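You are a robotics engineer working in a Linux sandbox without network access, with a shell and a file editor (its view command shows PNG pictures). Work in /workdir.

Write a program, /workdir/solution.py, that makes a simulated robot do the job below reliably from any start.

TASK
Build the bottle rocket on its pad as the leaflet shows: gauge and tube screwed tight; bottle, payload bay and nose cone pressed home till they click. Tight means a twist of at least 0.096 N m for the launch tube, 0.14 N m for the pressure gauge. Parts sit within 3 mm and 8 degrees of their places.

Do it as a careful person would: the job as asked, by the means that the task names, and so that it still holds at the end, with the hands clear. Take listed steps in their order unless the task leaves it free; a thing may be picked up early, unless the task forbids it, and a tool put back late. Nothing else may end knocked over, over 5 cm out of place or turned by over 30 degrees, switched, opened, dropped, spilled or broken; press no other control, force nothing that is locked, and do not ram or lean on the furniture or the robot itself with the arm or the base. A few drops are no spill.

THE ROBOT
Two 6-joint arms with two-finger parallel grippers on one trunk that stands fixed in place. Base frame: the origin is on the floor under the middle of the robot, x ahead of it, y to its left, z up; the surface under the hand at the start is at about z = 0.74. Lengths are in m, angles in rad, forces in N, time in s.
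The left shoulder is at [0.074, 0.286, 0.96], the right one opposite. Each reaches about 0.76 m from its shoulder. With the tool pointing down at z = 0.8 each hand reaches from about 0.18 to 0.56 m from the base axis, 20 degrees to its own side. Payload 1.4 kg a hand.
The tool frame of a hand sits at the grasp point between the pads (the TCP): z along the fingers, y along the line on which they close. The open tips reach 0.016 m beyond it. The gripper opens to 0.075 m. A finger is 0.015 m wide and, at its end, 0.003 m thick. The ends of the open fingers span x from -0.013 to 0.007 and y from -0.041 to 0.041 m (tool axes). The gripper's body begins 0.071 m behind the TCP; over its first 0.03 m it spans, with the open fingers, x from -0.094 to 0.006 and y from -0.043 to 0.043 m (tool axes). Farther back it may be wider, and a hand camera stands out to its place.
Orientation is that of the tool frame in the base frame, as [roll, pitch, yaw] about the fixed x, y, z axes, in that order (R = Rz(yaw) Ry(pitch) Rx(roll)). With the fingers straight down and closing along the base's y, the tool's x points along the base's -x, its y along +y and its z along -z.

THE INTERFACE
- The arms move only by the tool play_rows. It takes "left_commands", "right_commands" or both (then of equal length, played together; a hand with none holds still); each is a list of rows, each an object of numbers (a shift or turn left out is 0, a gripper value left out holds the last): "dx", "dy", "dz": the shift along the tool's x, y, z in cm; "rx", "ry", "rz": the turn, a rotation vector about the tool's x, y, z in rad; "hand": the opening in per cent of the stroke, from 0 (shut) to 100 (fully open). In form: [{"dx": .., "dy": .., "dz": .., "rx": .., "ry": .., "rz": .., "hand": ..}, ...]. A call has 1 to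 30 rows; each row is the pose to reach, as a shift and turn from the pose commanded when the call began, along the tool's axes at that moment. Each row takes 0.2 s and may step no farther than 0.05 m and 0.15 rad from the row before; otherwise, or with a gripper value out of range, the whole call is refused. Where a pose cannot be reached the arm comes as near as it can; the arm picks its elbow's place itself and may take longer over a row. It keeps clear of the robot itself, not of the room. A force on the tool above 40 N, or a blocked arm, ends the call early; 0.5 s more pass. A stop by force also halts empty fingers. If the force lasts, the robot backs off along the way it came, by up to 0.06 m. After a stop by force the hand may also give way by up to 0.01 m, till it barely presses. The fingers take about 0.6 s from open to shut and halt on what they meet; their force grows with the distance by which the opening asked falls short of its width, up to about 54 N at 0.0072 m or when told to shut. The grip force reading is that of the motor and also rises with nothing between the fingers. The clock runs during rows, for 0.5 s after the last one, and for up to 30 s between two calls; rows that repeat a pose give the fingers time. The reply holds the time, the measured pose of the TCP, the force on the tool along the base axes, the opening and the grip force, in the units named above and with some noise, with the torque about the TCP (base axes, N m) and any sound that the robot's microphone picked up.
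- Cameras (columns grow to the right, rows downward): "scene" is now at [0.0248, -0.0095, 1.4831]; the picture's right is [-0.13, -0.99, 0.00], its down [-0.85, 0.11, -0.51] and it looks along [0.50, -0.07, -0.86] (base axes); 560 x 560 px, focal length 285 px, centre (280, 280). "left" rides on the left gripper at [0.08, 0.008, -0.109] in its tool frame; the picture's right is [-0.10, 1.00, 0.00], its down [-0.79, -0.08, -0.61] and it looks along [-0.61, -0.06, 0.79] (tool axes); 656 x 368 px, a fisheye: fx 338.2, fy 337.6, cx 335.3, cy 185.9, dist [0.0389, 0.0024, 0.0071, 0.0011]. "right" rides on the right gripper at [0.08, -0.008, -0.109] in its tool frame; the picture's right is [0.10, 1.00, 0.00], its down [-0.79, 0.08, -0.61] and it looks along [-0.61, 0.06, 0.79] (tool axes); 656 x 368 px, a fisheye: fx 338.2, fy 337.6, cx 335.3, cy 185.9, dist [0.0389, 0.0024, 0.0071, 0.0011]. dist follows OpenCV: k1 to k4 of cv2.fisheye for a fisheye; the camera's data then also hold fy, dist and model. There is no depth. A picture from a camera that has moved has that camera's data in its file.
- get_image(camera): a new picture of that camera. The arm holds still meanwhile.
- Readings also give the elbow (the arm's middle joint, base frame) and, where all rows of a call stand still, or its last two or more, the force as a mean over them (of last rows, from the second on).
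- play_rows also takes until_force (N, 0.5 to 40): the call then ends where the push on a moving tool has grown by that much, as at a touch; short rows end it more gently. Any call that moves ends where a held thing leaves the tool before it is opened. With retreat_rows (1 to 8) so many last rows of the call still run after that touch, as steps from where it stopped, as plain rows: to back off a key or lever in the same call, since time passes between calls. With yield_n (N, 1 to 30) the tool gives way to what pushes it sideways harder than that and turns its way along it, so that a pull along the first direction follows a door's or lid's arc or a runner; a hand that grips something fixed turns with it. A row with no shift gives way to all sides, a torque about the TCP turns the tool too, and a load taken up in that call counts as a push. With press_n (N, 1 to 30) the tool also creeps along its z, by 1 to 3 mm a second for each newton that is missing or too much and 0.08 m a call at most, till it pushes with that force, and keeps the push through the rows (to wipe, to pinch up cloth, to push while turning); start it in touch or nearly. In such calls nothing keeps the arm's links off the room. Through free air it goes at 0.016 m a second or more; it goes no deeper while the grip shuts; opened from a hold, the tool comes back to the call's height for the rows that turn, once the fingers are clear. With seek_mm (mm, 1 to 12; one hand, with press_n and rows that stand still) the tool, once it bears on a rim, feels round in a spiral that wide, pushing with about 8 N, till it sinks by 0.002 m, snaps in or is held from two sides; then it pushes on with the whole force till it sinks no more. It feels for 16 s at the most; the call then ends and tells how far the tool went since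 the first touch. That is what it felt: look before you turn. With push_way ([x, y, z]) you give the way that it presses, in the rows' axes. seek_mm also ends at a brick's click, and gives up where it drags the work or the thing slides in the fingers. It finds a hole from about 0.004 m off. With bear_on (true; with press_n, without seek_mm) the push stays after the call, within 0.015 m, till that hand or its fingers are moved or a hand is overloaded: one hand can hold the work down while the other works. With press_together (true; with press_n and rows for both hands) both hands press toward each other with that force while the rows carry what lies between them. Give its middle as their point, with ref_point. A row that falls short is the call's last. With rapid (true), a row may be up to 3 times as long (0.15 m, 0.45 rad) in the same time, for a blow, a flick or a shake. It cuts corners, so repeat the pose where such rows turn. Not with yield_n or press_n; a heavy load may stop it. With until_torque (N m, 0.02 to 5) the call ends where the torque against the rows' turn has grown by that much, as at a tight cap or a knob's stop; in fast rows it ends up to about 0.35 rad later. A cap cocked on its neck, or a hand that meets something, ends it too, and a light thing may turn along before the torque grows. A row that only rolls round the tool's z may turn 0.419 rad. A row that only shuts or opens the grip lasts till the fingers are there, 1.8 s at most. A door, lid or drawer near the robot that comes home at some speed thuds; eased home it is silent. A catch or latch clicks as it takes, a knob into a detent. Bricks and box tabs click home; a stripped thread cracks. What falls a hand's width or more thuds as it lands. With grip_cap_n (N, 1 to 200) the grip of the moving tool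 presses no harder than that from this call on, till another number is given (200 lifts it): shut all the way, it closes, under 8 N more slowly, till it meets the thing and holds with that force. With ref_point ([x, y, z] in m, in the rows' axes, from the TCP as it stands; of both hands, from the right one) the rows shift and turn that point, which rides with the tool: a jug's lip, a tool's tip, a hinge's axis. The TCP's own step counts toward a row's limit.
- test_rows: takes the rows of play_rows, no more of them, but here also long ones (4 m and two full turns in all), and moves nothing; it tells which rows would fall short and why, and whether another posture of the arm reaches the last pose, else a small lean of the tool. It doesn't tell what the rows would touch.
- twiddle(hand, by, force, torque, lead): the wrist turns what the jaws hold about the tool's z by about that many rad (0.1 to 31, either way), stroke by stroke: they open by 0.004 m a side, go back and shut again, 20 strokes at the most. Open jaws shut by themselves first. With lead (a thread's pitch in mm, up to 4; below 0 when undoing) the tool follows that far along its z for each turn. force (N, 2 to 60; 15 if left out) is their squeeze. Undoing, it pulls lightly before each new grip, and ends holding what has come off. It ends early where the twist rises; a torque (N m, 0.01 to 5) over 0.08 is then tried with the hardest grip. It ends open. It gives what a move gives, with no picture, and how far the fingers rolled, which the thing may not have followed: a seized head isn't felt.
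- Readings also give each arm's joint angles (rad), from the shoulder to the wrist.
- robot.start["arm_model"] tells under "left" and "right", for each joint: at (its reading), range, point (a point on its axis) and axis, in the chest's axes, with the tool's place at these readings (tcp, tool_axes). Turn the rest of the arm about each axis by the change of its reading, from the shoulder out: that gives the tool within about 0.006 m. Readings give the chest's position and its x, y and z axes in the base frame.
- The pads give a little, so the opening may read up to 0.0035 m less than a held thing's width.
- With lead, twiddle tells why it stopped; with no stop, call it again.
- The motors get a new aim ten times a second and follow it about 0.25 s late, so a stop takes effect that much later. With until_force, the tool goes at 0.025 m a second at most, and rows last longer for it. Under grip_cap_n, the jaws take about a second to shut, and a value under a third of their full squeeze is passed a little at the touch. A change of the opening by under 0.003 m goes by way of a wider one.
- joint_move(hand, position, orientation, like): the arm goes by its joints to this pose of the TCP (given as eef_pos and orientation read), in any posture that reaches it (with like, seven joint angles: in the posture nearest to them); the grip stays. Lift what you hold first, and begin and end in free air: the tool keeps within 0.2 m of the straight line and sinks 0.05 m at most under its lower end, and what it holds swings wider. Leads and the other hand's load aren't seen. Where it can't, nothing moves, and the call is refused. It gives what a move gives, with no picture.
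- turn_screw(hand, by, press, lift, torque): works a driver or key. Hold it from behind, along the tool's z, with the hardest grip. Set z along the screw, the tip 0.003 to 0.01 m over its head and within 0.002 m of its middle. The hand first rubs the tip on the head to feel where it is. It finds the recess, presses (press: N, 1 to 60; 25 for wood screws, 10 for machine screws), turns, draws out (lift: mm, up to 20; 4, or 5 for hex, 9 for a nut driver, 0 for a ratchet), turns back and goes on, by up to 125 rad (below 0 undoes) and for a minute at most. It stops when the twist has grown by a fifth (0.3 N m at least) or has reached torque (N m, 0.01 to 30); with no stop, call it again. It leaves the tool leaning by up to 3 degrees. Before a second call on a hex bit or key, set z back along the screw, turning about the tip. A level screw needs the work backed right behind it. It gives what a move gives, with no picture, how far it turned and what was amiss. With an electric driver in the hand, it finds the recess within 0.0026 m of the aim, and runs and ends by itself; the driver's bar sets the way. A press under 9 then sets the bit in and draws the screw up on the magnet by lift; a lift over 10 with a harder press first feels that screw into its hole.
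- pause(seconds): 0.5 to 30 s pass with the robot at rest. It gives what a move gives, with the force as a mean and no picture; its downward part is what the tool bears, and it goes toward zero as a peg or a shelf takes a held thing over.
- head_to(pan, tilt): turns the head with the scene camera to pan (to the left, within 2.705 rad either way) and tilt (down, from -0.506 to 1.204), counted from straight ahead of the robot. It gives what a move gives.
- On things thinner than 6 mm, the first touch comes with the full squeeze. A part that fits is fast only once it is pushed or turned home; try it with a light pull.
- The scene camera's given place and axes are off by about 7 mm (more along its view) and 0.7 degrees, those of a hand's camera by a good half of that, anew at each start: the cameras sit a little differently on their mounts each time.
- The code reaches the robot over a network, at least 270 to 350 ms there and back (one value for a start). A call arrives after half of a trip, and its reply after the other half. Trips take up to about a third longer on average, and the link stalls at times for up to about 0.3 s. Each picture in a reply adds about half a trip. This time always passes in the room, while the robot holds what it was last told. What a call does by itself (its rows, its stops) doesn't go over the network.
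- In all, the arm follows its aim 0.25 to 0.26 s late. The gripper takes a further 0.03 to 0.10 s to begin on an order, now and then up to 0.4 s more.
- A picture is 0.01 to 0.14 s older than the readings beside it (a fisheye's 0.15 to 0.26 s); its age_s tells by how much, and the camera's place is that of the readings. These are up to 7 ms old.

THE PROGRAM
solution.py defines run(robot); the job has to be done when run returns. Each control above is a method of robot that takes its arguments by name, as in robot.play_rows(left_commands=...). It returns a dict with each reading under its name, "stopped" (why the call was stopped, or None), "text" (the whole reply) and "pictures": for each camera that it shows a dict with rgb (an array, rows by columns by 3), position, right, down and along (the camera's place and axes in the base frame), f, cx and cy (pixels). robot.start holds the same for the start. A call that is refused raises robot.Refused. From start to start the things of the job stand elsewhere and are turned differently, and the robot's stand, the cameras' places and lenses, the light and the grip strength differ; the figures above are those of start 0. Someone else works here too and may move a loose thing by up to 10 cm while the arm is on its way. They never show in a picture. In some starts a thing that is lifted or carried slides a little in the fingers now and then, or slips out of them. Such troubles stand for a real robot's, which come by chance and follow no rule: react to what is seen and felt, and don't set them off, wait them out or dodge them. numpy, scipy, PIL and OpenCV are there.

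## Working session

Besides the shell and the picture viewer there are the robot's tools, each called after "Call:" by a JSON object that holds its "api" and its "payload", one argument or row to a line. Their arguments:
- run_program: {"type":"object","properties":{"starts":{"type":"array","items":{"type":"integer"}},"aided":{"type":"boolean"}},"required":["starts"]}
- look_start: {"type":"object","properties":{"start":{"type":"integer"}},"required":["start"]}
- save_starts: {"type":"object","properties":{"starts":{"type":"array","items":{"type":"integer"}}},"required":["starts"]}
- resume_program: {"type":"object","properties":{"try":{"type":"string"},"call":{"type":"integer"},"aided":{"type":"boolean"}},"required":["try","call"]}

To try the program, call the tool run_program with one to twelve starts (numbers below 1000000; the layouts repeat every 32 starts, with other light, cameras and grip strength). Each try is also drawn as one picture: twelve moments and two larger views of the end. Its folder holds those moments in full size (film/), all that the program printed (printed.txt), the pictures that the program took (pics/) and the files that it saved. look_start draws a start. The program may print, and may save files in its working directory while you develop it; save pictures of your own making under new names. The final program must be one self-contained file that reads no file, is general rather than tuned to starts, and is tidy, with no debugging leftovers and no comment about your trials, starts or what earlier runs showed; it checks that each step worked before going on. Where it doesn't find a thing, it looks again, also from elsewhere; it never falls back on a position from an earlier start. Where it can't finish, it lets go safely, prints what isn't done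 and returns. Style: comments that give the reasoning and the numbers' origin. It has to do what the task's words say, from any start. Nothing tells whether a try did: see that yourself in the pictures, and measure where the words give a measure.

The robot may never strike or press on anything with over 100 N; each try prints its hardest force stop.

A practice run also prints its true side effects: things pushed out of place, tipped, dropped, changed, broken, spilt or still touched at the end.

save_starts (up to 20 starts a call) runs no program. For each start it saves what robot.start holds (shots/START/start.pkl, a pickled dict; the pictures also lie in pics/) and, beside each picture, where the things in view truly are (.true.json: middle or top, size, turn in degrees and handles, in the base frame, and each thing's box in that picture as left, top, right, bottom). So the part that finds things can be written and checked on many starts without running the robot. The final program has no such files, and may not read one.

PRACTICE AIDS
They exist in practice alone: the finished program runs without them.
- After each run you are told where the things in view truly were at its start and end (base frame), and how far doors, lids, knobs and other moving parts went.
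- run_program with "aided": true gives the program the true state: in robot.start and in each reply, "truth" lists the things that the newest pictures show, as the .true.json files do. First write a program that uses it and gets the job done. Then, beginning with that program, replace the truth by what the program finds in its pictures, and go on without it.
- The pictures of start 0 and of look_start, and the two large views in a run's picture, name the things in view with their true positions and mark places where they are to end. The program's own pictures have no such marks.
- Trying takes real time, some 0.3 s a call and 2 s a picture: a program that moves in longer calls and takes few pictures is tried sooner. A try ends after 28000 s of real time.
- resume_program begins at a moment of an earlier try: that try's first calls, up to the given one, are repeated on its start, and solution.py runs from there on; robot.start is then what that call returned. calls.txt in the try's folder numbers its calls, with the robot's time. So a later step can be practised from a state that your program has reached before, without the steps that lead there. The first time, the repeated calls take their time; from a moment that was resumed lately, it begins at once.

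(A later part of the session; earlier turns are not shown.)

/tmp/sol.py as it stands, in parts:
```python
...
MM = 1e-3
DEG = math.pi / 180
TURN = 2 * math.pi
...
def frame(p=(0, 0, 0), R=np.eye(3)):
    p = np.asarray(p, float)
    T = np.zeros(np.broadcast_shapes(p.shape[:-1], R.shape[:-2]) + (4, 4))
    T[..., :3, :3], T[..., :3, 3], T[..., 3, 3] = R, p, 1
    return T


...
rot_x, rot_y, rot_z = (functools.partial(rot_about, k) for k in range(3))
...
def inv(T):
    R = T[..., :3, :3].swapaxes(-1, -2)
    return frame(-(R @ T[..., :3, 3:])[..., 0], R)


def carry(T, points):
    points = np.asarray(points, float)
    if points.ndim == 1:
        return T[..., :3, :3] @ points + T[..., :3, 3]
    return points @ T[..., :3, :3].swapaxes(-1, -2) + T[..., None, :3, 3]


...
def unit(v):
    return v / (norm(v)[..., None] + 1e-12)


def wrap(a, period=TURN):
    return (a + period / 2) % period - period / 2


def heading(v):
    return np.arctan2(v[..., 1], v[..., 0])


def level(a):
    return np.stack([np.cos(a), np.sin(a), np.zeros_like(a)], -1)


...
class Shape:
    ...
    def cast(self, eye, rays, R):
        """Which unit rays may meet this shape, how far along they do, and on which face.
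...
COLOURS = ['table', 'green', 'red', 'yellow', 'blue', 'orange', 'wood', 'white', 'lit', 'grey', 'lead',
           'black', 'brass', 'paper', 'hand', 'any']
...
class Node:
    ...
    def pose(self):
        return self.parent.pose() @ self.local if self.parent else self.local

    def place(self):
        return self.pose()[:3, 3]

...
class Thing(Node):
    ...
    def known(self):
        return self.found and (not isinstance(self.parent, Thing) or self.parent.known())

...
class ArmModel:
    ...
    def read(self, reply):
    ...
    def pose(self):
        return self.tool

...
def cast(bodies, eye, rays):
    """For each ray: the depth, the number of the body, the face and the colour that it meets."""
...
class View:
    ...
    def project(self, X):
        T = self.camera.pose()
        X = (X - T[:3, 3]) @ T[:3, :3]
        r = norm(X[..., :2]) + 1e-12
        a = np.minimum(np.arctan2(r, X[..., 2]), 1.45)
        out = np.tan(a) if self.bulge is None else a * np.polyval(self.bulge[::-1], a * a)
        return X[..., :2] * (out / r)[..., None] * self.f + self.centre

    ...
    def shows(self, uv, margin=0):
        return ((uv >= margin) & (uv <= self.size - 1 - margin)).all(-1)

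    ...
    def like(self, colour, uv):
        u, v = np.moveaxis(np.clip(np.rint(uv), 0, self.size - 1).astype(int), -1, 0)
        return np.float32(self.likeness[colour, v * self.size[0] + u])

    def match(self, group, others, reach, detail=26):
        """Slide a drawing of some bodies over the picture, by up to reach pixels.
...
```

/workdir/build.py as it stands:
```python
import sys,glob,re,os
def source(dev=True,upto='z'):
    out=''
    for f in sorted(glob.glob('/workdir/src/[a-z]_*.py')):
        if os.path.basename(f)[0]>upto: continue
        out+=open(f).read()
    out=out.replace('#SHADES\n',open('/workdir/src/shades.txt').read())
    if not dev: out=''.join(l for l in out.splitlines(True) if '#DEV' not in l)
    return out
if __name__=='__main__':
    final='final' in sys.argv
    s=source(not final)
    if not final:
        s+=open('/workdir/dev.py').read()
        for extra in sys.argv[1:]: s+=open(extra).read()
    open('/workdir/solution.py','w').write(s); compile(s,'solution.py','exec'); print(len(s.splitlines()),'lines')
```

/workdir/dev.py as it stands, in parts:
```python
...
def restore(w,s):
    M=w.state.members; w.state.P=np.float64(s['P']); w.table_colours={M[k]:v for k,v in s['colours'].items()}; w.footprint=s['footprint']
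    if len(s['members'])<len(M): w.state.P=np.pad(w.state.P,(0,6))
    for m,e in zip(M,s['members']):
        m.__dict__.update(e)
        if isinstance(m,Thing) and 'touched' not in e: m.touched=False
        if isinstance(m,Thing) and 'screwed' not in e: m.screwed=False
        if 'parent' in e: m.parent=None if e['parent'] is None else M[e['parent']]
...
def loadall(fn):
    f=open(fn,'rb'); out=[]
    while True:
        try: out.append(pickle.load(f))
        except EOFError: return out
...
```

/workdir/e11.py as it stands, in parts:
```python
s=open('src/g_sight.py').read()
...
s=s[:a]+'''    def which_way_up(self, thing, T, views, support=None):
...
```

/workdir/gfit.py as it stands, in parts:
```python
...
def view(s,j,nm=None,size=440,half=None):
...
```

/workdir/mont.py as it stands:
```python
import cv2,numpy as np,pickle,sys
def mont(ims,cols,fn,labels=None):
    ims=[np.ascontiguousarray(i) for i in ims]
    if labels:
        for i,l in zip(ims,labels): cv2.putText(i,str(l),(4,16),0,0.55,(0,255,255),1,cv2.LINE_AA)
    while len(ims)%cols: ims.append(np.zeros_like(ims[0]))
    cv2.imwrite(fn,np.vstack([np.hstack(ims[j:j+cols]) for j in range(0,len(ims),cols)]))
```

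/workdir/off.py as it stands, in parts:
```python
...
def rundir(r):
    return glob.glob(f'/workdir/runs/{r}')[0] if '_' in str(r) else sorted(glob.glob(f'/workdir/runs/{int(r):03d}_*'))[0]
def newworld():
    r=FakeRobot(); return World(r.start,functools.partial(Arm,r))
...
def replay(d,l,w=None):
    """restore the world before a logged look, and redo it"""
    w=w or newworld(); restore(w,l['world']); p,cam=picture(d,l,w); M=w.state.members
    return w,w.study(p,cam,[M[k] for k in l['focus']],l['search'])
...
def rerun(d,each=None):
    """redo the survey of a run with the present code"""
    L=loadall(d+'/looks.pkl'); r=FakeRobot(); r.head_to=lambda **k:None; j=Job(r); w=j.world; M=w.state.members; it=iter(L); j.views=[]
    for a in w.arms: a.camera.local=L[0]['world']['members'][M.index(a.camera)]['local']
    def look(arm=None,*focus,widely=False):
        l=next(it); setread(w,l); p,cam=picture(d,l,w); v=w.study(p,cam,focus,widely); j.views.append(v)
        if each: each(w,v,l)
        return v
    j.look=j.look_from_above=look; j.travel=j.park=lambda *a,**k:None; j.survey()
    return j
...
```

```bash
cd /workdir && cat src/g_sight.py
```

```text
# ---------------------------------------------------------------------------
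# Finding things and keeping track of them
# ---------------------------------------------------------------------------

# The colours by which each kind is sought, and the height and half width of that patch in mm.
# The large and striking come first, so that they are not taken for something smaller.
TELLTALES = dict(
    pad=(['green'], 22, 70), leaflet=(['green'], 41, 32), rack=(['wood', 'red'], 20, 55),
    stand=(['wood'], 20, 35), can=(['blue'], 35, 32), collar=(['yellow'], 28, 26),
    nose=(['red'], 45, 32), bay=(['white'], 22, 30), gauge=(['white', 'black'], 25, 20),
    chute=(['orange'], 22, 15), seal=(['black'], 5, 16), ballast=(['lead'], 12, 21),
    bottle=(['red'], 91, 22), tube=(['white'], 20, 14), fin=(['red'], 10, 22))
LEAFLET_PATCH = (0.143, 0.022, 0.041)       # its dark green picture of the rocket from above
FURNITURE = ('pad', 'leaflet', 'rack', 'stand')
PALE = ('tube', 'bay')      # on their shaded side these have the table's colour
# Scores of View.match(): enough from one picture, enough from several, and proof of absence.
SURE, SEEN, UNSEEN = 0.5, 0.33, -0.15
AREA = (0.505, 0), (0.335, 0.7)       # the middle and the half sizes of where things are sought
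first = operator.itemgetter(0)


def resting_poses(kind, fallen):
    """The ways in which a thing may stand or lie on a flat surface, its middle over the origin."""
    yaws = dict(can=np.arange(0, 90, 15), leaflet=np.arange(-115, -64, 5)).get(
        kind, np.arange(0, 360, 15) if kind in FURNITURE + ('fin',) else [0])
    turns = [rot_z(yaw * DEG) for yaw in yaws]
    if fallen and kind not in FURNITURE:
        if kind in ('gauge', 'collar', 'can', 'bottle', 'bay', 'ballast'):
            turns += [R @ rot_x(TURN / 2) for R in turns]
        rolls = dict(can=[45], fin=[0, 180], seal=[]).get(kind, [0])
        leans = dict(gauge=[58, 90], collar=[97], nose=[90, 113]).get(kind, [90])
        turns += [rot_z(yaw * DEG) @ rot_x(tilt * DEG) @ rot_z(roll * DEG)
                  for yaw in range(0, 360, 20) for tilt in leans for roll in rolls]
    shape = SHAPES[kind]
    return [frame([*-(R @ shape.centre)[:2], -(shape.corners @ R[2]).min()], R) for R in turns]


class World:
    def __init__(self, start, make_arm):
        self.state = state = Filter()
        self.arms = [make_arm(state, name, start) for name in ('left', 'right')]
        self.head = Node(state, None, camera_pose(start['pictures']['scene']))
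        self.head_camera = Node(state, self.head, np.eye(4), six(5, 5, 8, 0.5, 0.5, 0.5))
        self.table_colours = {}
        self.parts = parts = {kind: Thing(state, kind) for kind in TELLTALES
                              if kind not in ('tube', 'fin')}
        parts['socket'] = Thing(state, 'socket', parts['pad'], frame(SOCKET_PLACE),
                                six(1, 1, 0.3, 0, 0, 0))
        parts['stud'] = Thing(state, 'stud', parts['pad'], frame(STUD_PLACE), six(2, 2, 0.5, 0, 0, 0))
        parts['tube'] = Thing(state, 'tube', parts['stand'], STAND_HOLE, six(2, 2, 0.5, 1, 1, 0))
        self.fins = [Thing(state, 'fin', parts['rack'], slot, six(2, 1, 0.3, 1, 0.3, 1))
                     for slot in RACK_SLOTS]
        parts['rocket'] = Thing(state, 'rocket', parts['socket'])     # the room that it will take up
        parts['rocket'].found = False
        self.things = [*parts.values(), *self.fins]
        self.scores = {}
        self.setbacks = 0       # how often the present step has gone wrong
        self.footprint = []     # places where things have stood, which therefore are table

    def bodies(self, camera, without=()):
        return ([body for arm in self.arms for body in arm.bodies(camera) if body[2] not in without]
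                + [(thing.shape, thing.pose(), thing) for thing in self.things
                   if thing.known() and thing not in without] + [(TRUNK, np.eye(4), None)])

    def group(self, node):
        """A node with all that rides on it."""
        return [node] + [t for t in self.things if t is not node and t.found and t.rides_on(node)]

    def ground(self, p):
        """The height of what a loose thing would lie on at p."""
        pad = self.parts['pad']
        on_pad = pad.found and (abs(carry(inv(pad.local), p)[:2]) < pad.shape.high[:2]).all()
        return TABLE + PAD_TOP * on_pad

    def posture(self):
        return [(arm.q, arm.gap) for arm in self.arms], self.head.local

    def revisit(self, views):
        """Each of some views in turn, with the robot as it stood for that picture."""
        now = self.posture()
        for view in [*views, None]:
            joints, self.head.local = view.posture if view else now
            for arm, (arm.q, arm.gap) in zip(self.arms, joints):
                arm.correct(0)
            if view:
                yield view

    def study(self, picture, camera, focus=(), widely=False):
        """Learn from a picture. The things in focus are checked more closely than the rest.
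        A loose thing that is not where it was is sought all over the picture."""
        view = View(picture, camera, self.posture())
        self.table_colours[camera] = view.read_colours(self.bodies(camera),
                                                       self.table_colours.get(camera))
        self.scores, hints, nodes = {}, {}, []
        fingers = camera.parent.fingers if widely and camera is not self.head_camera else []
        for node in fingers + self.things:
            if node in fingers or node.known() and self.worth_fitting(view, node, focus):
                if self.track(view, node, node in focus, hints):
                    nodes.append(node)
        self.fit(view, [n for n in nodes if n in fingers or n.known()], hints)
        for thing in self.things:
            if thing in focus and (thing in nodes or thing in self.scores):
                self.scrutinise(view, thing)
            score = self.scores.get(thing, 1) * thing.found
            if thing.parent is None and score < (SEEN if thing in focus else UNSEEN):
                self.find(thing, [view], SURE, thing.touched)
        return view

    @staticmethod
    def worth_fitting(view, thing, focus):
        middle = thing.middle()
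        pixels = thing.shape.radius * view.scale(middle)
        near = any(t.rides_on(thing) for t in focus) or view.scale(middle) > 600 or not focus
        return thing.kind != 'leaflet' and near and pixels > 4 and view.shows(view.project(middle), -0.7 * pixels)

    def pixel_spread(self, view, node, X, own=False):
        """The covariance of where X shows in the picture; with own, from the node's place alone."""
        J = view.slopes(np.array([X, X]), np.eye(2)) @ (node.jacobian() - view.camera.jacobian())
        at = node.at if own else slice(None)
        return J[:, at] @ self.state.P[at, at] @ J[:, at].T

    def track(self, view, node, closely, hints):
        """Check by its colours where a node shows. Returns whether its edges should be fitted."""
        X = carry(node.pose(), node.shape.centre)
        loose = isinstance(node, Thing) and not isinstance(node.parent, Thing)
        if isinstance(node, Thing) and not (loose or closely):
            if np.trace(self.pixel_spread(view, node, X, own=True)) < 3 ** 2:
                return True
        spread = self.pixel_spread(view, node, X)
        reach = 3 * math.sqrt(np.linalg.eigvalsh(spread)[1]) + 3 + loose * 0.012 * view.scale(X)
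        group = self.group(node)
        score, share, shift, noise = view.match([(n.shape, n.pose(), n) for n in group],
                                                self.bodies(view.camera, group), min(reach, 70))
        if shift is None or share < 0.2:
            return False
        if share > 0.4:
            self.scores[node] = score
        if score < 0.15:
            return score > -0.1 and (np.trace(spread) < 3 ** 2 or closely and node.kind in PALE)
        if loose and shift @ np.linalg.solve(spread + noise, shift) > 3.5 ** 2:
            if node.parent is None:
                node.blur(six(15, 15, 0, 0, 0, 5))
            elif node.parent is view.camera.parent:
                node.blur(six(8, 0.3, 8, 0.3, 8, 0.3))      # it has slid between the pads
            else:
                return True
        hints[node] = node.shape.centre, view.project(X) + shift, noise
        return True

    @staticmethod
    def lose(thing):
        thing.last_place = thing.place()
        thing.parent, thing.found, thing.built = None, False, False

    def trial(self, view, thing, T, reach, detail=26):
        """How well a thing shows within reach of the pose T: the score, its weight as evidence,
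        the best pose, and a hint for fit()."""
        group, X = self.group(thing), carry(T, thing.shape.centre)
        pixels = view.scale(X) * thing.shape.radius
        if not view.shows(view.project(X), -0.5 * pixels):
            return 0, 0, T, None
        score, share, shift, noise = view.match(
            [(n.shape, T @ inv(thing.pose()) @ n.pose(), None) for n in group],
            self.bodies(view.camera, group), reach * view.scale(X) + 2, detail)
        if shift is None or share < (0.3 if thing.kind in FURNITURE else 0.5):
            return 0, 0, T, None
        uv = view.project(X) + shift
        return (score, share * min(1, pixels / 16), shifted(T, view.on_plane(uv, X[2]) - X),
                (thing.shape.centre, uv, noise))

    def free(self, thing, T):
        """Whether a thing could be at T without reaching deep into another."""
        points = carry(T, np.vstack([thing.shape.skin, thing.shape.centre]))
        return all(t.shape.distance(carry(inv(t.pose()), points)).min() > -0.005
                   for t in self.things if t.known() and not t.rides_on(thing))

    def ways_to_rest(self, view, thing, uv, fallen):
        """Scores and poses in which a thing might show about a pixel: the best first, and each
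        unlike those before it."""
        poses, reach = resting_poses(thing.kind, fallen), min(0.5 * thing.shape.radius + 0.01, 0.07)
        floor = TABLE if thing.kind in FURNITURE else self.ground(view.on_plane(uv, TABLE + 0.02))
        tried, given = [], []
        for T in poses:
            patch = carry(T, LEAFLET_PATCH if thing.kind == 'leaflet' else thing.shape.centre)
            up = patch[2] if fallen else TELLTALES[thing.kind][1] * MM
            T = shifted(T, [*(view.on_plane(uv, floor + up) - patch)[:2], floor])
            tried.append(self.trial(view, thing, T, reach, 16))
        for _, _, T, _ in sorted(tried, key=first, reverse=True):
            alike = [norm(offset(T, P)[3:]) for P in given if abs(P[2, 2] - T[2, 2]) < 0.2]
            if len(alike) < 3 and min(alike, default=9) > 25 * DEG:
                given.append(T)
                score, weight, T, _ = max(
                    (self.trial(view, thing, swung(T, carry(T, thing.shape.centre), rot_z(yaw * DEG)), 0.3 * reach)
                     for yaw in ((0, -5, 5) if len(poses) > 1 else (0,))), key=first)
                yield score * weight ** 0.3, T

    def sightings(self, view, thing, fallen):
        """The poses, with their scores, in which a thing would best explain patches of its colour."""
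        colours, height, half = TELLTALES[thing.kind]
        for uv in self.patches(view, self.bodies(view.camera, self.group(thing)), colours, height * MM, half * MM):
            score, T = next(self.ways_to_rest(view, thing, uv, fallen))
            if score > 0.05 and (abs(T[:2, 3] - AREA[0]) < AREA[1]).all() and (
                    thing.kind in FURNITURE or self.free(thing, T)):
                yield score, T

    def poll(self, thing, T, views):
        """The mean score of a pose in some views, and each view's trial."""
        votes = [self.trial(view, thing, T, 0.008) for view in self.revisit(views)]
        scores, weights = np.array([vote[:2] for vote in votes]).T
        return scores @ weights / (weights.sum() + 0.1), votes

    def find(self, thing, views, needed=SEEN, fallen=True):
        """Put a thing where some views agree best that it is, if they do agree on a place."""
        haunts = thing.seat.haunts() if thing.seat and not thing.found else []
        poses = [thing.pose()] * thing.found + [thing.seat.base.pose() @ local for local in haunts]
        polls = [self.poll(thing, T, views) for T in poses]
        if max(map(first, polls), default=0) < SURE + 0.1:
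            for _, T in sorted((sighting for view in self.revisit(views)
                                for sighting in self.sightings(view, thing, fallen)), key=first)[::-1]:
                apart = [norm(offset(T, P) / six(15, 15, 15, 30, 30, 30)) for P in poses]
                if len(poses) < 6 and min(apart, default=9) > 1:
                    poses.append(T)
                    polls.append(self.poll(thing, T, views))
        self.polls = [(round(float(s), 2), T[:2, 3].round(2).tolist()) for (s, _), T in zip(polls, poses)] #DEV
        top = max(map(first, polls), default=-1)
        if top < needed or thing.found and top < polls[0][0] + 0.1:
            return
        # Between places whose colours do about equally well, the edges decide.
        rivals = [i for i, (score, _) in enumerate(polls) if score >= max(needed, top - 0.2)]
        best = rivals[0] if len(rivals) == 1 else max(rivals, key=lambda i: self.merit(
            self.anchor, thing, None, poses[i], six(10, 10, 2, 3, 3, 6), views))
        score, votes = polls[best]
        if best < len(haunts):
            self.anchor(thing, thing.seat.base, haunts[best], six(3, 3, 4, 8, 8, 4), views)
        else:
            ranked = sorted(zip(views, votes), key=lambda p: p[1][0] * p[1][1], reverse=True)
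            T = ranked[0][1][2]
            if fallen:
                T = self.which_way_up(thing, T, [view for view, _ in ranked[:4]], None if score > SURE else 0)
                if T is None:
                    return
            self.set_down(thing, T, views)
            self.footprint.append(thing.place()[:2])
        self.scores[thing] = score

    def merit(self, place, *arguments):
        """What anchor() or set_down() would return; nothing is changed."""
        with self.state.supposing():
            return place(*arguments)

    def anchor(self, thing, base, local, sigma, views):
        """Place a thing afresh and fit it to some views. Returns how much of its edges shows in them."""
        thing.put(base, local, sigma, carry(local, thing.shape.centre))
        thing.found, support = True, 0
        for view, (score, _, _, hint) in zip(self.revisit(views), self.poll(thing, thing.pose(), views)[1]):
            if score > SEEN / 2 or hint and thing.kind in PALE:
                self.fit(view, self.group(thing), {thing: hint} if score > SEEN / 2 else {})
                support += view.support(thing, self.bodies(view.camera)).sum()
        return support

    def set_down(self, thing, T, views):
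        """As anchor(), for a loose thing that rests about as T has it."""
        upright = abs(T[2, 2]) > 0.999
        if not upright or len(resting_poses(thing.kind, False)) > 1:
            T = max((swung(T, carry(T, thing.shape.centre), rot_z(yaw * DEG)) for yaw in (0, -3, 3, -7, 7)),
                    key=lambda T: self.poll(thing, T, views)[0])
        return self.anchor(thing, None, T, six(30, 30, 0.1, 0, 0, 8) if upright else six(30, 30, 2, 4, 4, 12), views)

    def which_way_up(self, thing, T, views, support=None):
        """Colours tell well where a thing is, but edges tell better how it lies. Returns the way of
        resting about T whose edges show best; or None, if T's support is not clearly outdone."""

        def lead(P):
            return 1 if P[2, 2] < 0.9 else 1.1 if thing.touched else 2

        options = [T]
        for view in self.revisit(views[:1]):
            uv = view.project(carry(T, thing.shape.centre))
            options += [P for _, P in self.ways_to_rest(view, thing, uv, True)]
        merits = [lead(P) * self.merit(self.set_down, thing, P, views) for P in options]
        self.merits = [(round(lean(P) / DEG), round(heading(P[:3, 2]) / DEG), round(float(self.poll(thing, P, views)[0]), 2), round(float(m))) for P, m in zip(options, merits)] #DEV
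        if support is None or max(merits) > 1.2 * lead(T) * max(support, 5):
            return options[np.argmax(merits)]
        return None

    def scrutinise(self, view, thing):
        """Settle by its edges what the colours leave in doubt about a thing that is seen from close by."""
        support = view.support(thing, self.bodies(view.camera))
        if thing.parent is None and (thing.touched or support.mean() < 0.2):
            T = self.which_way_up(thing, thing.pose(), [view], support.sum())
            if T is not None:
                self.set_down(thing, T, [view])
                self.scores[thing] = self.poll(thing, thing.pose(), [view])[0]
        elif thing.parent in self.arms and len(support) > 30:
            # It may have slid or tipped between the pads by more than the fit can follow.
            slides = (0, -7, 7) * bool(thing.kind != 'seal' or support.mean() < 0.12)
            tips = (-12, 12, -24, 24, -38, 38) * bool(support.mean() < 0.12)
            self.reconsider(view, thing, support, six(4, 0.4, 4, 0.7, 5, 0.7),
                            [shifted(thing.local, mm * MM * thing.parent.tool[2, :3]) for mm in slides]
                            + [swung(thing.local, np.zeros(3), rot_y(a * DEG)) for a in tips])
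        elif thing.kind == 'can' and thing.built and len(support) > 30:
            # A fin that bears on its rim can cock it on the collar.
            cocked = [swung(shifted(thing.local, 0.003 * UP), CAN_PIVOT, rot(12 * DEG * level(a * DEG)))
                      for a in range(0, 360, 45)]
            self.reconsider(view, thing, support, six(3, 3, 2, 4, 4, 5), cocked * bool(support.mean() < 0.17))
        if thing.kind in PALE:
            support = view.support(thing, self.bodies(view.camera))
            if len(support) > 20:
                self.scores[thing] = max(self.scores.get(thing, -1), 2.5 * (support.mean() - 0.03))

    def reconsider(self, view, thing, support, sigma, options):
        """Move a thing to one of some other places on its parent, if its edges show clearly better there."""
        merits = [self.merit(self.anchor, thing, thing.parent, local, sigma, [view]) for local in options]
        if max(merits, default=0) > max(0.18 * len(support), 1.2 * support.sum() + 4):
            note('  reconsider', thing.kind, len(support), round(support.sum()), np.round(merits)) #DEV
            self.anchor(thing, thing.parent, options[np.argmax(merits)], sigma, [view])
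            self.scores[thing] = self.poll(thing, thing.pose(), [view])[0]

    @staticmethod
    def patches(view, bodies, colours, height, half):
        """The pixels of up to three patches of these colours that no known body accounts for."""
        cell = max(0.004, half / 4)
        xy = grid(np.subtract(*AREA) - 0.03, (np.add(AREA[1], 0.03) * 2 / cell).astype(int), cell)
        uv = view.project(np.dstack([xy, np.full(xy.shape[:2], TABLE + height)]))
        like = np.max([view.like(COLOURS.index(c), uv) for c in colours], 0) * view.shows(uv)
        likely = like > 0.3
        like[likely] -= view.like(view.cast(bodies, uv[likely])[3], uv[likely])
        like = np.float32(np.maximum(like, 0) * likely)
        inner, outer = (cv2.GaussianBlur(like, (0, 0), k * half / cell) for k in (0.55, 1.5))
        contrast = inner - outer
        peaks = (contrast >= cv2.dilate(contrast, np.ones((7, 7)))) & (contrast > 0.08)
        return uv[peaks][np.argsort(-contrast[peaks])[:3]]

    def fit(self, view, nodes, hints):
        """Update the filter with the nodes' edges, seeking them ever nearer to where they should be."""
        if not nodes:
            return
        state, total, samples = self.state, np.zeros(len(self.state.P)), {}
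        for i, reach in enumerate((0, 8, 5, 3, 2, 2)):
            if i in (1, 3):
                samples = view.outlines(nodes, self.bodies(view.camera))
            H, b, camera = np.zeros_like(state.P), np.zeros_like(total), view.camera.jacobian()
            for node in nodes:
                A, g = self.evidence(view, node, samples.get(node), hints.get(node), reach)
                J = node.jacobian() - camera
                H += J.T @ A @ J
                b += J.T @ g
            P = np.linalg.solve(np.eye(len(H)) + state.P @ H, state.P)
            step = P @ (b + H @ total) - total
            state.correct(step)
            total += step
        state.P = (P + P.T) / 2

    @staticmethod
    def evidence(view, node, samples, hint, reach):
        """What the picture says of a node's twist against the camera: information matrix and vector."""
        T = node.pose()
        A, g = np.zeros((6, 6)), np.zeros(6)
        if samples and len(samples[0]) > 5:
            edges, colours, side = samples
            X, uv, normal, _ = view.edge_places(T, edges)
            miss, quality = view.find_edges(uv, normal, colours, reach)
            noise = 0.3 * reach
            weight = quality / (1 + (miss / noise) ** 2) ** 1.5 / noise ** 2
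            # Blur makes an outline seem up to 0.4 pixels too wide or narrow all round.
            rows = np.c_[view.slopes(X, normal), side]
            A, g = rows.T * weight @ rows, rows.T @ (weight * miss)
            share = A[:6, 6] / (A[6, 6] + 0.4 ** -2)
            A, g = A[:6, :6] - np.outer(share, A[6, :6]), g[:6] - share * g[6]
        if hint:
            X = carry(T, hint[0])
            rows = view.slopes(np.array([X, X]), np.eye(2))
            miss = hint[1] - view.project(X)
            doubt = 1 + (reach > 0) * miss @ np.linalg.solve(hint[2], miss) / 2
            weighted = np.linalg.solve(hint[2] * doubt, rows)
            A, g = A + rows.T @ weighted, g + weighted.T @ miss
        # However many edges agree, the model's own errors set a floor to what they can tell.
        X = carry(T, node.shape.centre)
        ray = X - view.camera.place()
        across, turn = 0.15 * MM + 0.3 / view.scale(X), 0.1 * DEG + 0.2 * MM / node.shape.radius
        along = across + norm(ray) * (0.002 + 0.25 * MM / node.shape.radius)
        floor = pose_twists(X, onto(UP, ray)) * [across, across, along, *[turn] * 3]
        damp = np.linalg.inv(np.eye(6) + A @ floor @ floor.T)
        return damp @ A, damp @ g
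```

```bash
cd /workdir && export OMP_NUM_THREADS=1 OPENBLAS_NUM_THREADS=1 && cat > cy2.py <<'EOF'
exec(open('off.py').read())
w=newworld()
for d in sorted(glob.glob('runs/03[0234]_*')):
    try: L=loadall(d+'/looks.pkl')
    except Exception: continue
    out=[]
    for l,nx in zip(L,L[1:]):
        if l['truth']:
            M=w.state.members; can=w.parts['can']
            if M.index(can) not in l['focus']: continue
            restore(w,nx['world'])
            tc=[t for t in l['truth'] if t['name']=='fin can']
            if tc and can.known() and can.parent is w.parts['collar']:
                out.append((l['n'],wrap(heading(can.pose()[:3,0])/DEG-tc[0]['yaw'],90)))
    if out:
        e=np.array([o[1] for o in out]); print(d[5:],len(e),'med %.1f'%np.median(e),'rms %.1f'%e.std(),'bad',[(n,round(x)) for n,x in out if abs(x-0)>2.5][:14])
EOF
python3 cy2.py
```

```text
030_start12 132 med -4.8 rms 5.2 bad [(515, -3), (516, -3), (519, -3), (520, -3), (532, -4), (533, -4), (536, -4), (537, -4), (545, -4), (546, -4), (549, -4), (550, -4), (557, -5), (558, -5)]
030_start3 62 med 0.5 rms 4.9 bad [(453, -22), (568, -10), (586, -6), (807, 30)]
030_start4 47 med 0.6 rms 7.5 bad [(389, -23), (509, 17), (568, -32), (641, 28)]
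030_start8 61 med 0.1 rms 0.8 bad [(545, 5)]
032_start32 34 med 0.3 rms 0.5 bad []
032_start33 32 med 1.3 rms 2.2 bad [(447, 3), (454, -9), (465, 3), (479, 3), (531, 4)]
032_start34 26 med -0.3 rms 0.4 bad []
032_start37 44 med 0.8 rms 4.0 bad [(497, 5), (506, -25), (516, 4), (567, 4)]
032_start38 26 med -0.0 rms 6.8 bad [(582, 35)]
032_start39 194 med -1.1 rms 2.0 bad [(528, -5), (529, -4), (532, -4), (533, -5), (546, -5), (547, -4), (550, -4), (551, -4), (560, -4), (561, -4), (564, -4), (565, -3), (573, -3), (574, -3)]
032_start42 57 med -0.4 rms 2.4 bad [(784, 18)]
034_start41 35 med -0.3 rms 0.8 bad [(1178, -5)]
034_start43 119 med -8.1 rms 1.1 bad [(501, -6), (511, -4), (512, -4), (530, -5), (534, -5), (535, -5), (538, -5), (539, -5), (554, -4), (555, -4), (558, -4), (559, -4), (573, -7), (574, -7)]
034_start51 41 med -0.5 rms 1.0 bad [(443, -6)]
034_start53 67 med -0.0 rms 3.6 bad [(631, -20), (650, 16), (717, -10), (734, 10)]
034_start54 36 med 0.3 rms 7.6 bad [(977, 38), (1110, 29)]
034_start66 67 med -0.1 rms 4.4 bad [(421, 3), (425, 3), (426, 3), (429, 3), (430, 3), (731, -35)]
034_start71 129 med 0.5 rms 0.7 bad []
034_start74 48 med -0.3 rms 4.5 bad [(489, 7), (810, -3), (819, -3), (823, -3), (836, 3), (846, -4), (851, -7), (866, -29)]
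034_start76 54 med -0.0 rms 1.7 bad [(570, -12)]
```

```bash
cd /workdir && export OMP_NUM_THREADS=1 OPENBLAS_NUM_THREADS=1 && cat > gv.py <<'EOF'
exec(open('off.py').read())
def groove(w,view,can,span=15):
    turns=np.arange(-span,span+.1,.5)*DEG
    z=np.linspace(16,50,12)
    pts=np.array([[(36.5,0,h),(38,-5.3,h),(38,5.3,h)] for h in z])*MM      # 12,3,3
    bodies=w.bodies(view.camera); me=[o for _,_,o in bodies].index(can)
    T=can.pose(); eye=carry(inv(T),view.camera.place()); tot=np.zeros(len(turns)); cnt=np.zeros(len(turns))
    light=np.log(view.rgb.sum(-1)+24)
    for k in range(4):
        if level(k*TURN/4)@unit((eye-[0,0,0])*[1,1,0])<0.6: continue
        X=carry(T@frame(R=rot_z(turns+k*TURN/4)),pts.reshape(-1,3)); uv=view.project(X)
        ok=(view.cast(bodies,uv)[1]==me)&view.shows(uv,2)&(view.like(COLOURS.index('red'),uv)<0.5)
        v=cv2.remap(light,np.float32(uv),None,cv2.INTER_LINEAR).reshape(len(turns),-1,3); ok=ok.reshape(v.shape).all(-1)
        d=v[...,1:].min(-1)-v[...,0]
        tot+=(d*ok).sum(1); cnt+=ok.sum(1)
    return turns/DEG,tot/np.maximum(cnt,8),cnt
w=newworld()
for d in sys.argv[1:]:
    d=rundir(d); L=loadall(d+'/looks.pkl'); out=[]; 
    C=[(l,nx) for l,nx in zip(L,L[1:]) if l['truth'] and w.state.members.index(w.parts['can']) in l['focus']]
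    for l,nx in C[::max(1,len(C)//14)|1]:
        can=w.parts['can']; tc=[t for t in l['truth'] if t['name']=='fin can']
        restore(w,l['world'])
        if not(tc and can.known() and can.parent is w.parts['collar']): continue
        w,v=replay(d,l,w)
        e=wrap(heading(can.pose()[:3,0])/DEG-tc[0]['yaw'],90); t,s,c=groove(w,v,can); i=s.argmax()
        print(f"{l['n']}{v.camera.parent.name[0]} e{e:.1f}>{e+t[i]:.1f} s{s[i]:.2f}/{s[len(s)//2]:.2f} n{c[i]:.0f}",end=' | ')
    print('\n')
EOF
python3 gv.py 034_start43 030_start12 032_start39 034_start66 034_start76 032_start33 034_start53
```

```text
512r e-3.9>0.6 s0.77/-0.22 n24 | 559l e-4.0>0.5 s0.71/0.23 n12 | 614r e-8.0>-1.0 s0.92/-0.42 n11 | 649l e-7.9>0.6 s0.73/-0.74 n12 | 691r e-7.8>1.7 s1.09/-0.33 n9 | 726l e-8.0>0.5 s0.75/-0.76 n12 | 776l e-8.1>0.9 s0.75/-0.74 n12 | 828r e-8.2>0.3 s0.97/-0.48 n10 | 868l e-8.3>0.7 s0.75/-0.74 n12 | 909r e-8.6>0.9 s1.07/-0.14 n9 | 948l e-8.5>0.5 s0.75/-0.73 n12 | 1056r e-8.4>0.6 s1.03/-1.04 n11 | 1099r e-8.6>-1.6 s1.12/-1.06 n9 | 

366r e-0.1>1.4 s1.25/0.98 n12 | 407r e-0.1>14.4 s0.07/0.00 n12 | 461r e-0.1>14.9 s0.07/0.04 n12 | 520r e-3.0>10.0 s0.04/0.00 n6 | 557l e-4.9>-19.9 s0.00/0.00 n0 | 589r e-4.9>9.6 s0.07/0.00 n4 | 624l e-4.9>-19.9 s0.00/0.00 n0 | 659r e-3.2>-17.7 s0.08/0.00 n3 | 710r e-2.1>-15.6 s0.05/0.00 n3 | 755l e-14.8>-29.8 s0.00/0.00 n0 | 785r e-12.8>-25.8 s0.00/0.00 n0 | 815l e-14.7>-29.7 s0.00/0.00 n0 | 918r e-0.5>2.5 s0.44/0.15 n12 | 953r e-1.9>2.1 s0.65/0.51 n5 | 1048l e-1.5>-16.0 s0.02/0.00 n1 | 

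512l e-2.0>12.0 s0.56/-0.14 n10 | 565r e-3.6>0.4 s0.03/0.02 n1 | 628l e-0.3>-0.8 s1.30/1.27 n12 | 692l e2.0>12.0 s0.30/-0.33 n11 | 736r e0.5>15.5 s0.12/0.00 n11 | 796l e1.8>11.8 s0.33/-0.36 n11 | 856r e0.2>15.2 s0.14/0.00 n11 | 938r e-0.4>-1.9 s0.46/0.45 n6 | 1001l e3.5>0.5 s0.99/-0.01 n12 | 1064r e0.1>1.6 s0.77/0.72 n8 | 1125r e0.4>-1.1 s0.44/0.40 n5 | 1190l e-1.7>0.8 s0.15/-0.01 n12 | 1252r e-1.1>-2.6 s0.43/0.40 n4 | 

375r e-0.6>0.9 s0.83/0.70 n8 | 421l e3.0>-12.0 s0.00/0.00 n0 | 445l e2.5>-12.5 s0.00/0.00 n0 | 468r e1.1>-13.9 s0.00/0.00 n0 | 492l e0.1>-14.9 s0.00/0.00 n0 | 513r e0.1>-14.9 s0.00/0.00 n0 | 550l e-0.9>-15.9 s0.00/0.00 n0 | 571r e-0.4>-15.4 s0.00/0.00 n0 | 624r e-0.4>-12.4 s0.00/0.00 n0 | 646l e0.1>-14.9 s0.00/0.00 n0 | 679l e-0.8>-15.8 s0.00/0.00 n0 | 700r e-0.5>-12.5 s0.00/0.00 n0 | 761r e0.0>1.0 s1.02/1.00 n9 | 

362r e0.4>1.9 s0.34/0.33 n4 | 384r e0.3>1.3 s0.23/0.23 n3 | 401l e0.5>1.0 s0.87/0.86 n12 | 451l e-0.0>-12.0 s0.00/0.00 n0 | 473r e-0.3>2.7 s0.17/0.07 n2 | 493l e-0.3>-12.3 s0.00/0.00 n0 | 538r e0.2>-11.3 s0.00/0.00 n0 | 596r e-0.2>0.8 s0.25/0.24 n3 | 615l e-0.2>-15.2 s0.00/0.00 n0 | 639r e-0.2>1.3 s0.38/0.37 n4 | 660l e-0.1>-15.1 s0.00/0.00 n0 | 

361r e-1.2>-0.7 s0.76/0.73 n24 | 380r e0.7>0.7 s1.05/1.05 n12 | 417r e1.3>3.3 s0.59/0.56 n7 | 425l e1.2>0.7 s0.94/0.93 n12 | 454l e3.3>1.3 s0.42/0.06 n24 | 483l e2.3>1.8 s1.07/1.06 n12 | 488r e2.0>16.5 s0.08/0.00 n12 | 522r e1.3>-10.7 s0.00/0.00 n0 | 539l e1.9>3.4 s0.63/0.45 n12 | 558r e1.7>16.2 s0.10/0.00 n12 | 

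434r e0.5>-0.5 s0.39/0.39 n5 | 458r e0.1>2.6 s0.08/0.03 n2 | 479l e0.5>0.5 s0.89/0.89 n12 | 527l e0.7>-11.3 s0.00/0.00 n0 | 545r e-0.1>0.9 s0.31/0.31 n3 | 565l e-0.1>-12.1 s0.00/0.00 n0 | 595r e0.0>1.0 s0.56/0.55 n4 | 631l e0.4>-2.1 s0.49/0.16 n12 | 678r e-0.4>-2.9 s0.86/0.73 n8 | 712l e0.2>-1.3 s0.65/0.52 n12 | 742l e-0.8>2.2 s0.65/0.25 n12 | 769l e-0.7>11.3 s0.00/0.00 n1 | 801r e0.3>1.8 s0.43/0.41 n5 | 
```

```bash
cd /workdir && grep -n "Fit(" src/m_job.py && cat > att.py <<'EOF'
import re,sys,glob,numpy as np,collections
np.set_printoptions(precision=1,suppress=True,linewidth=200)
MOUTH=dict(fin=44.3,tube=16,gauge=8,collar=None)
kind=sys.argv[1]; mouth=float(sys.argv[2])
for pat in sys.argv[3:]:
  R=[]
  for d in sorted(glob.glob(f'runs/{pat}')):
    if d[5:] in('034_start71','034_start43','032_start39','030_start12'): continue
    cur=None; steps=[]; A=[]
    for l in open(d+'/log.txt',errors='ignore'):
        m=re.match(r'\[(\d+)\] === (.*)',l)
        if m: cur=m[2].split()[0] if m[2].split()[0]!='turn' else cur
        m=re.match(r'\[(\d+)\]   to (\S+) h (\S+) off \[\s*(\S+)\s+(\S+?)\s*\]',l)
        if m and cur==kind:
            a=list(map(float,m.groups()))
            if not A or a[1]>A[-1][-1][1]+0.01: A.append([])
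            A[-1].append(a)
    for a in A:
        a=np.array(a); ok=a[:,2].min()<mouth-3; i=np.argmax(a[:,2]<mouth+1) if (a[:,2]<mouth+1).any() else None
        R.append((d[5:],int(a[0,0]),ok,None if i is None else np.hypot(*a[max(i-1,0),3:5]),None if i is None else np.hypot(*a[i,3:5]),a[:,2].min(),len(a)))
  print(pat,len(R),'ok',sum(r[2] for r in R),'never reached the mouth',sum(r[3] is None for r in R))
  for ok in (True,False): print('  ',ok,'before',np.sort([r[3] for r in R if r[2]==ok and r[3] is not None]),'\n      at',np.sort([r[4] for r in R if r[2]==ok and r[3] is not None]))
EOF
python3 att.py fin 44.3 '03[02]_*' '034_*'
```

```text
8:STEPS = [('gauge', 'stud', 0, Fit(0.0115, 0.0115, 0.0015, rests=0.006)),
9:         ('tube', 'socket', 0.004, Fit(0.016, 0.016, 0.0015, rests=0.006)),
10:         ('seal', 'tube', 0.016, Fit(0.079, 0.079, 0.001, rests=0.07, push=0, shove=0)),
11:         ('collar', 'tube', -0.004, Fit(0.028, 0.099, 0.0012)),
12:         ('can', 'collar', 0.038, Fit(0.008, 0.061, 0.0012)),
13:         *[('fin', 'can', 0, Fit(0.0443, 0.052, 0.0006, push=0, shove=3))] * 4,
14:         ('bottle', 'tube', 0.024, Fit(0.071, 0.073, 0.001, push=7, snaps=True)),
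15:         ('bay', 'bottle', 0.117, Fit(0.022, 0.022, 0.001, push=7, snaps=True)),
16:         ('ballast', 'bay', 0.0245, Fit(0.008, 0.008, 0.0015, push=1)),
17:         ('chute', 'ballast', 0.013, Fit(0.005, 0.007, 0.0015, push=1)),
18:         ('nose', 'bay', 0.024, Fit(0.0086, 0.0475, 0.001, push=7, snaps=True))]
03[02]_* 63 ok 36 never reached the mouth 4
   True before [0.  0.1 0.1 0.1 0.1 0.1 0.2 0.2 0.2 0.3 0.3 0.3 0.3 0.4 0.4 0.4 0.4 0.5 0.5 0.6 0.6 0.6 0.7 0.8 0.8 0.8 0.9 1.1 1.1 1.1 1.1 1.2 1.2 1.2 1.3 1.6] 
      at [0.1 0.2 0.3 0.3 0.4 0.4 0.4 0.4 0.4 0.4 0.5 0.5 0.5 0.5 0.6 0.6 0.7 0.7 0.7 0.7 0.8 0.8 0.8 0.8 0.9 0.9 1.  1.1 1.1 1.2 1.2 1.2 1.3 1.3 1.4 2.9]
   False before [0.1 0.1 0.3 0.3 0.4 0.5 0.5 0.5 0.6 0.7 0.8 0.8 0.9 1.1 1.2 1.2 1.3 1.4 1.4 1.5 1.5 1.8 1.9] 
      at [0.1 0.3 0.4 0.4 0.5 0.5 0.5 0.7 0.8 0.9 0.9 0.9 1.1 1.1 1.3 1.5 1.5 1.5 1.7 1.7 1.8 2.  2.9]
034_* 64 ok 29 never reached the mouth 16
   True before [0.1 0.1 0.1 0.2 0.3 0.3 0.3 0.4 0.4 0.4 0.4 0.4 0.5 0.5 0.5 0.7 0.7 0.8 0.8 0.8 0.9 0.9 1.  1.  1.  1.  1.3 1.5 2.1] 
      at [0.1 0.1 0.1 0.2 0.2 0.3 0.3 0.4 0.5 0.5 0.5 0.5 0.5 0.5 0.6 0.6 0.6 0.6 0.7 0.7 0.8 0.9 0.9 1.  1.  1.  1.1 1.2 2.1]
   False before [0.  0.3 0.4 0.4 0.5 0.6 0.6 0.7 0.7 0.8 0.8 0.9 0.9 1.  1.  1.3 1.4 1.8 2.1] 
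      at [0.2 0.2 0.4 0.4 0.5 0.5 0.5 0.5 0.6 0.7 0.8 0.9 0.9 1.1 1.2 1.4 1.4 1.9 2.1]
```

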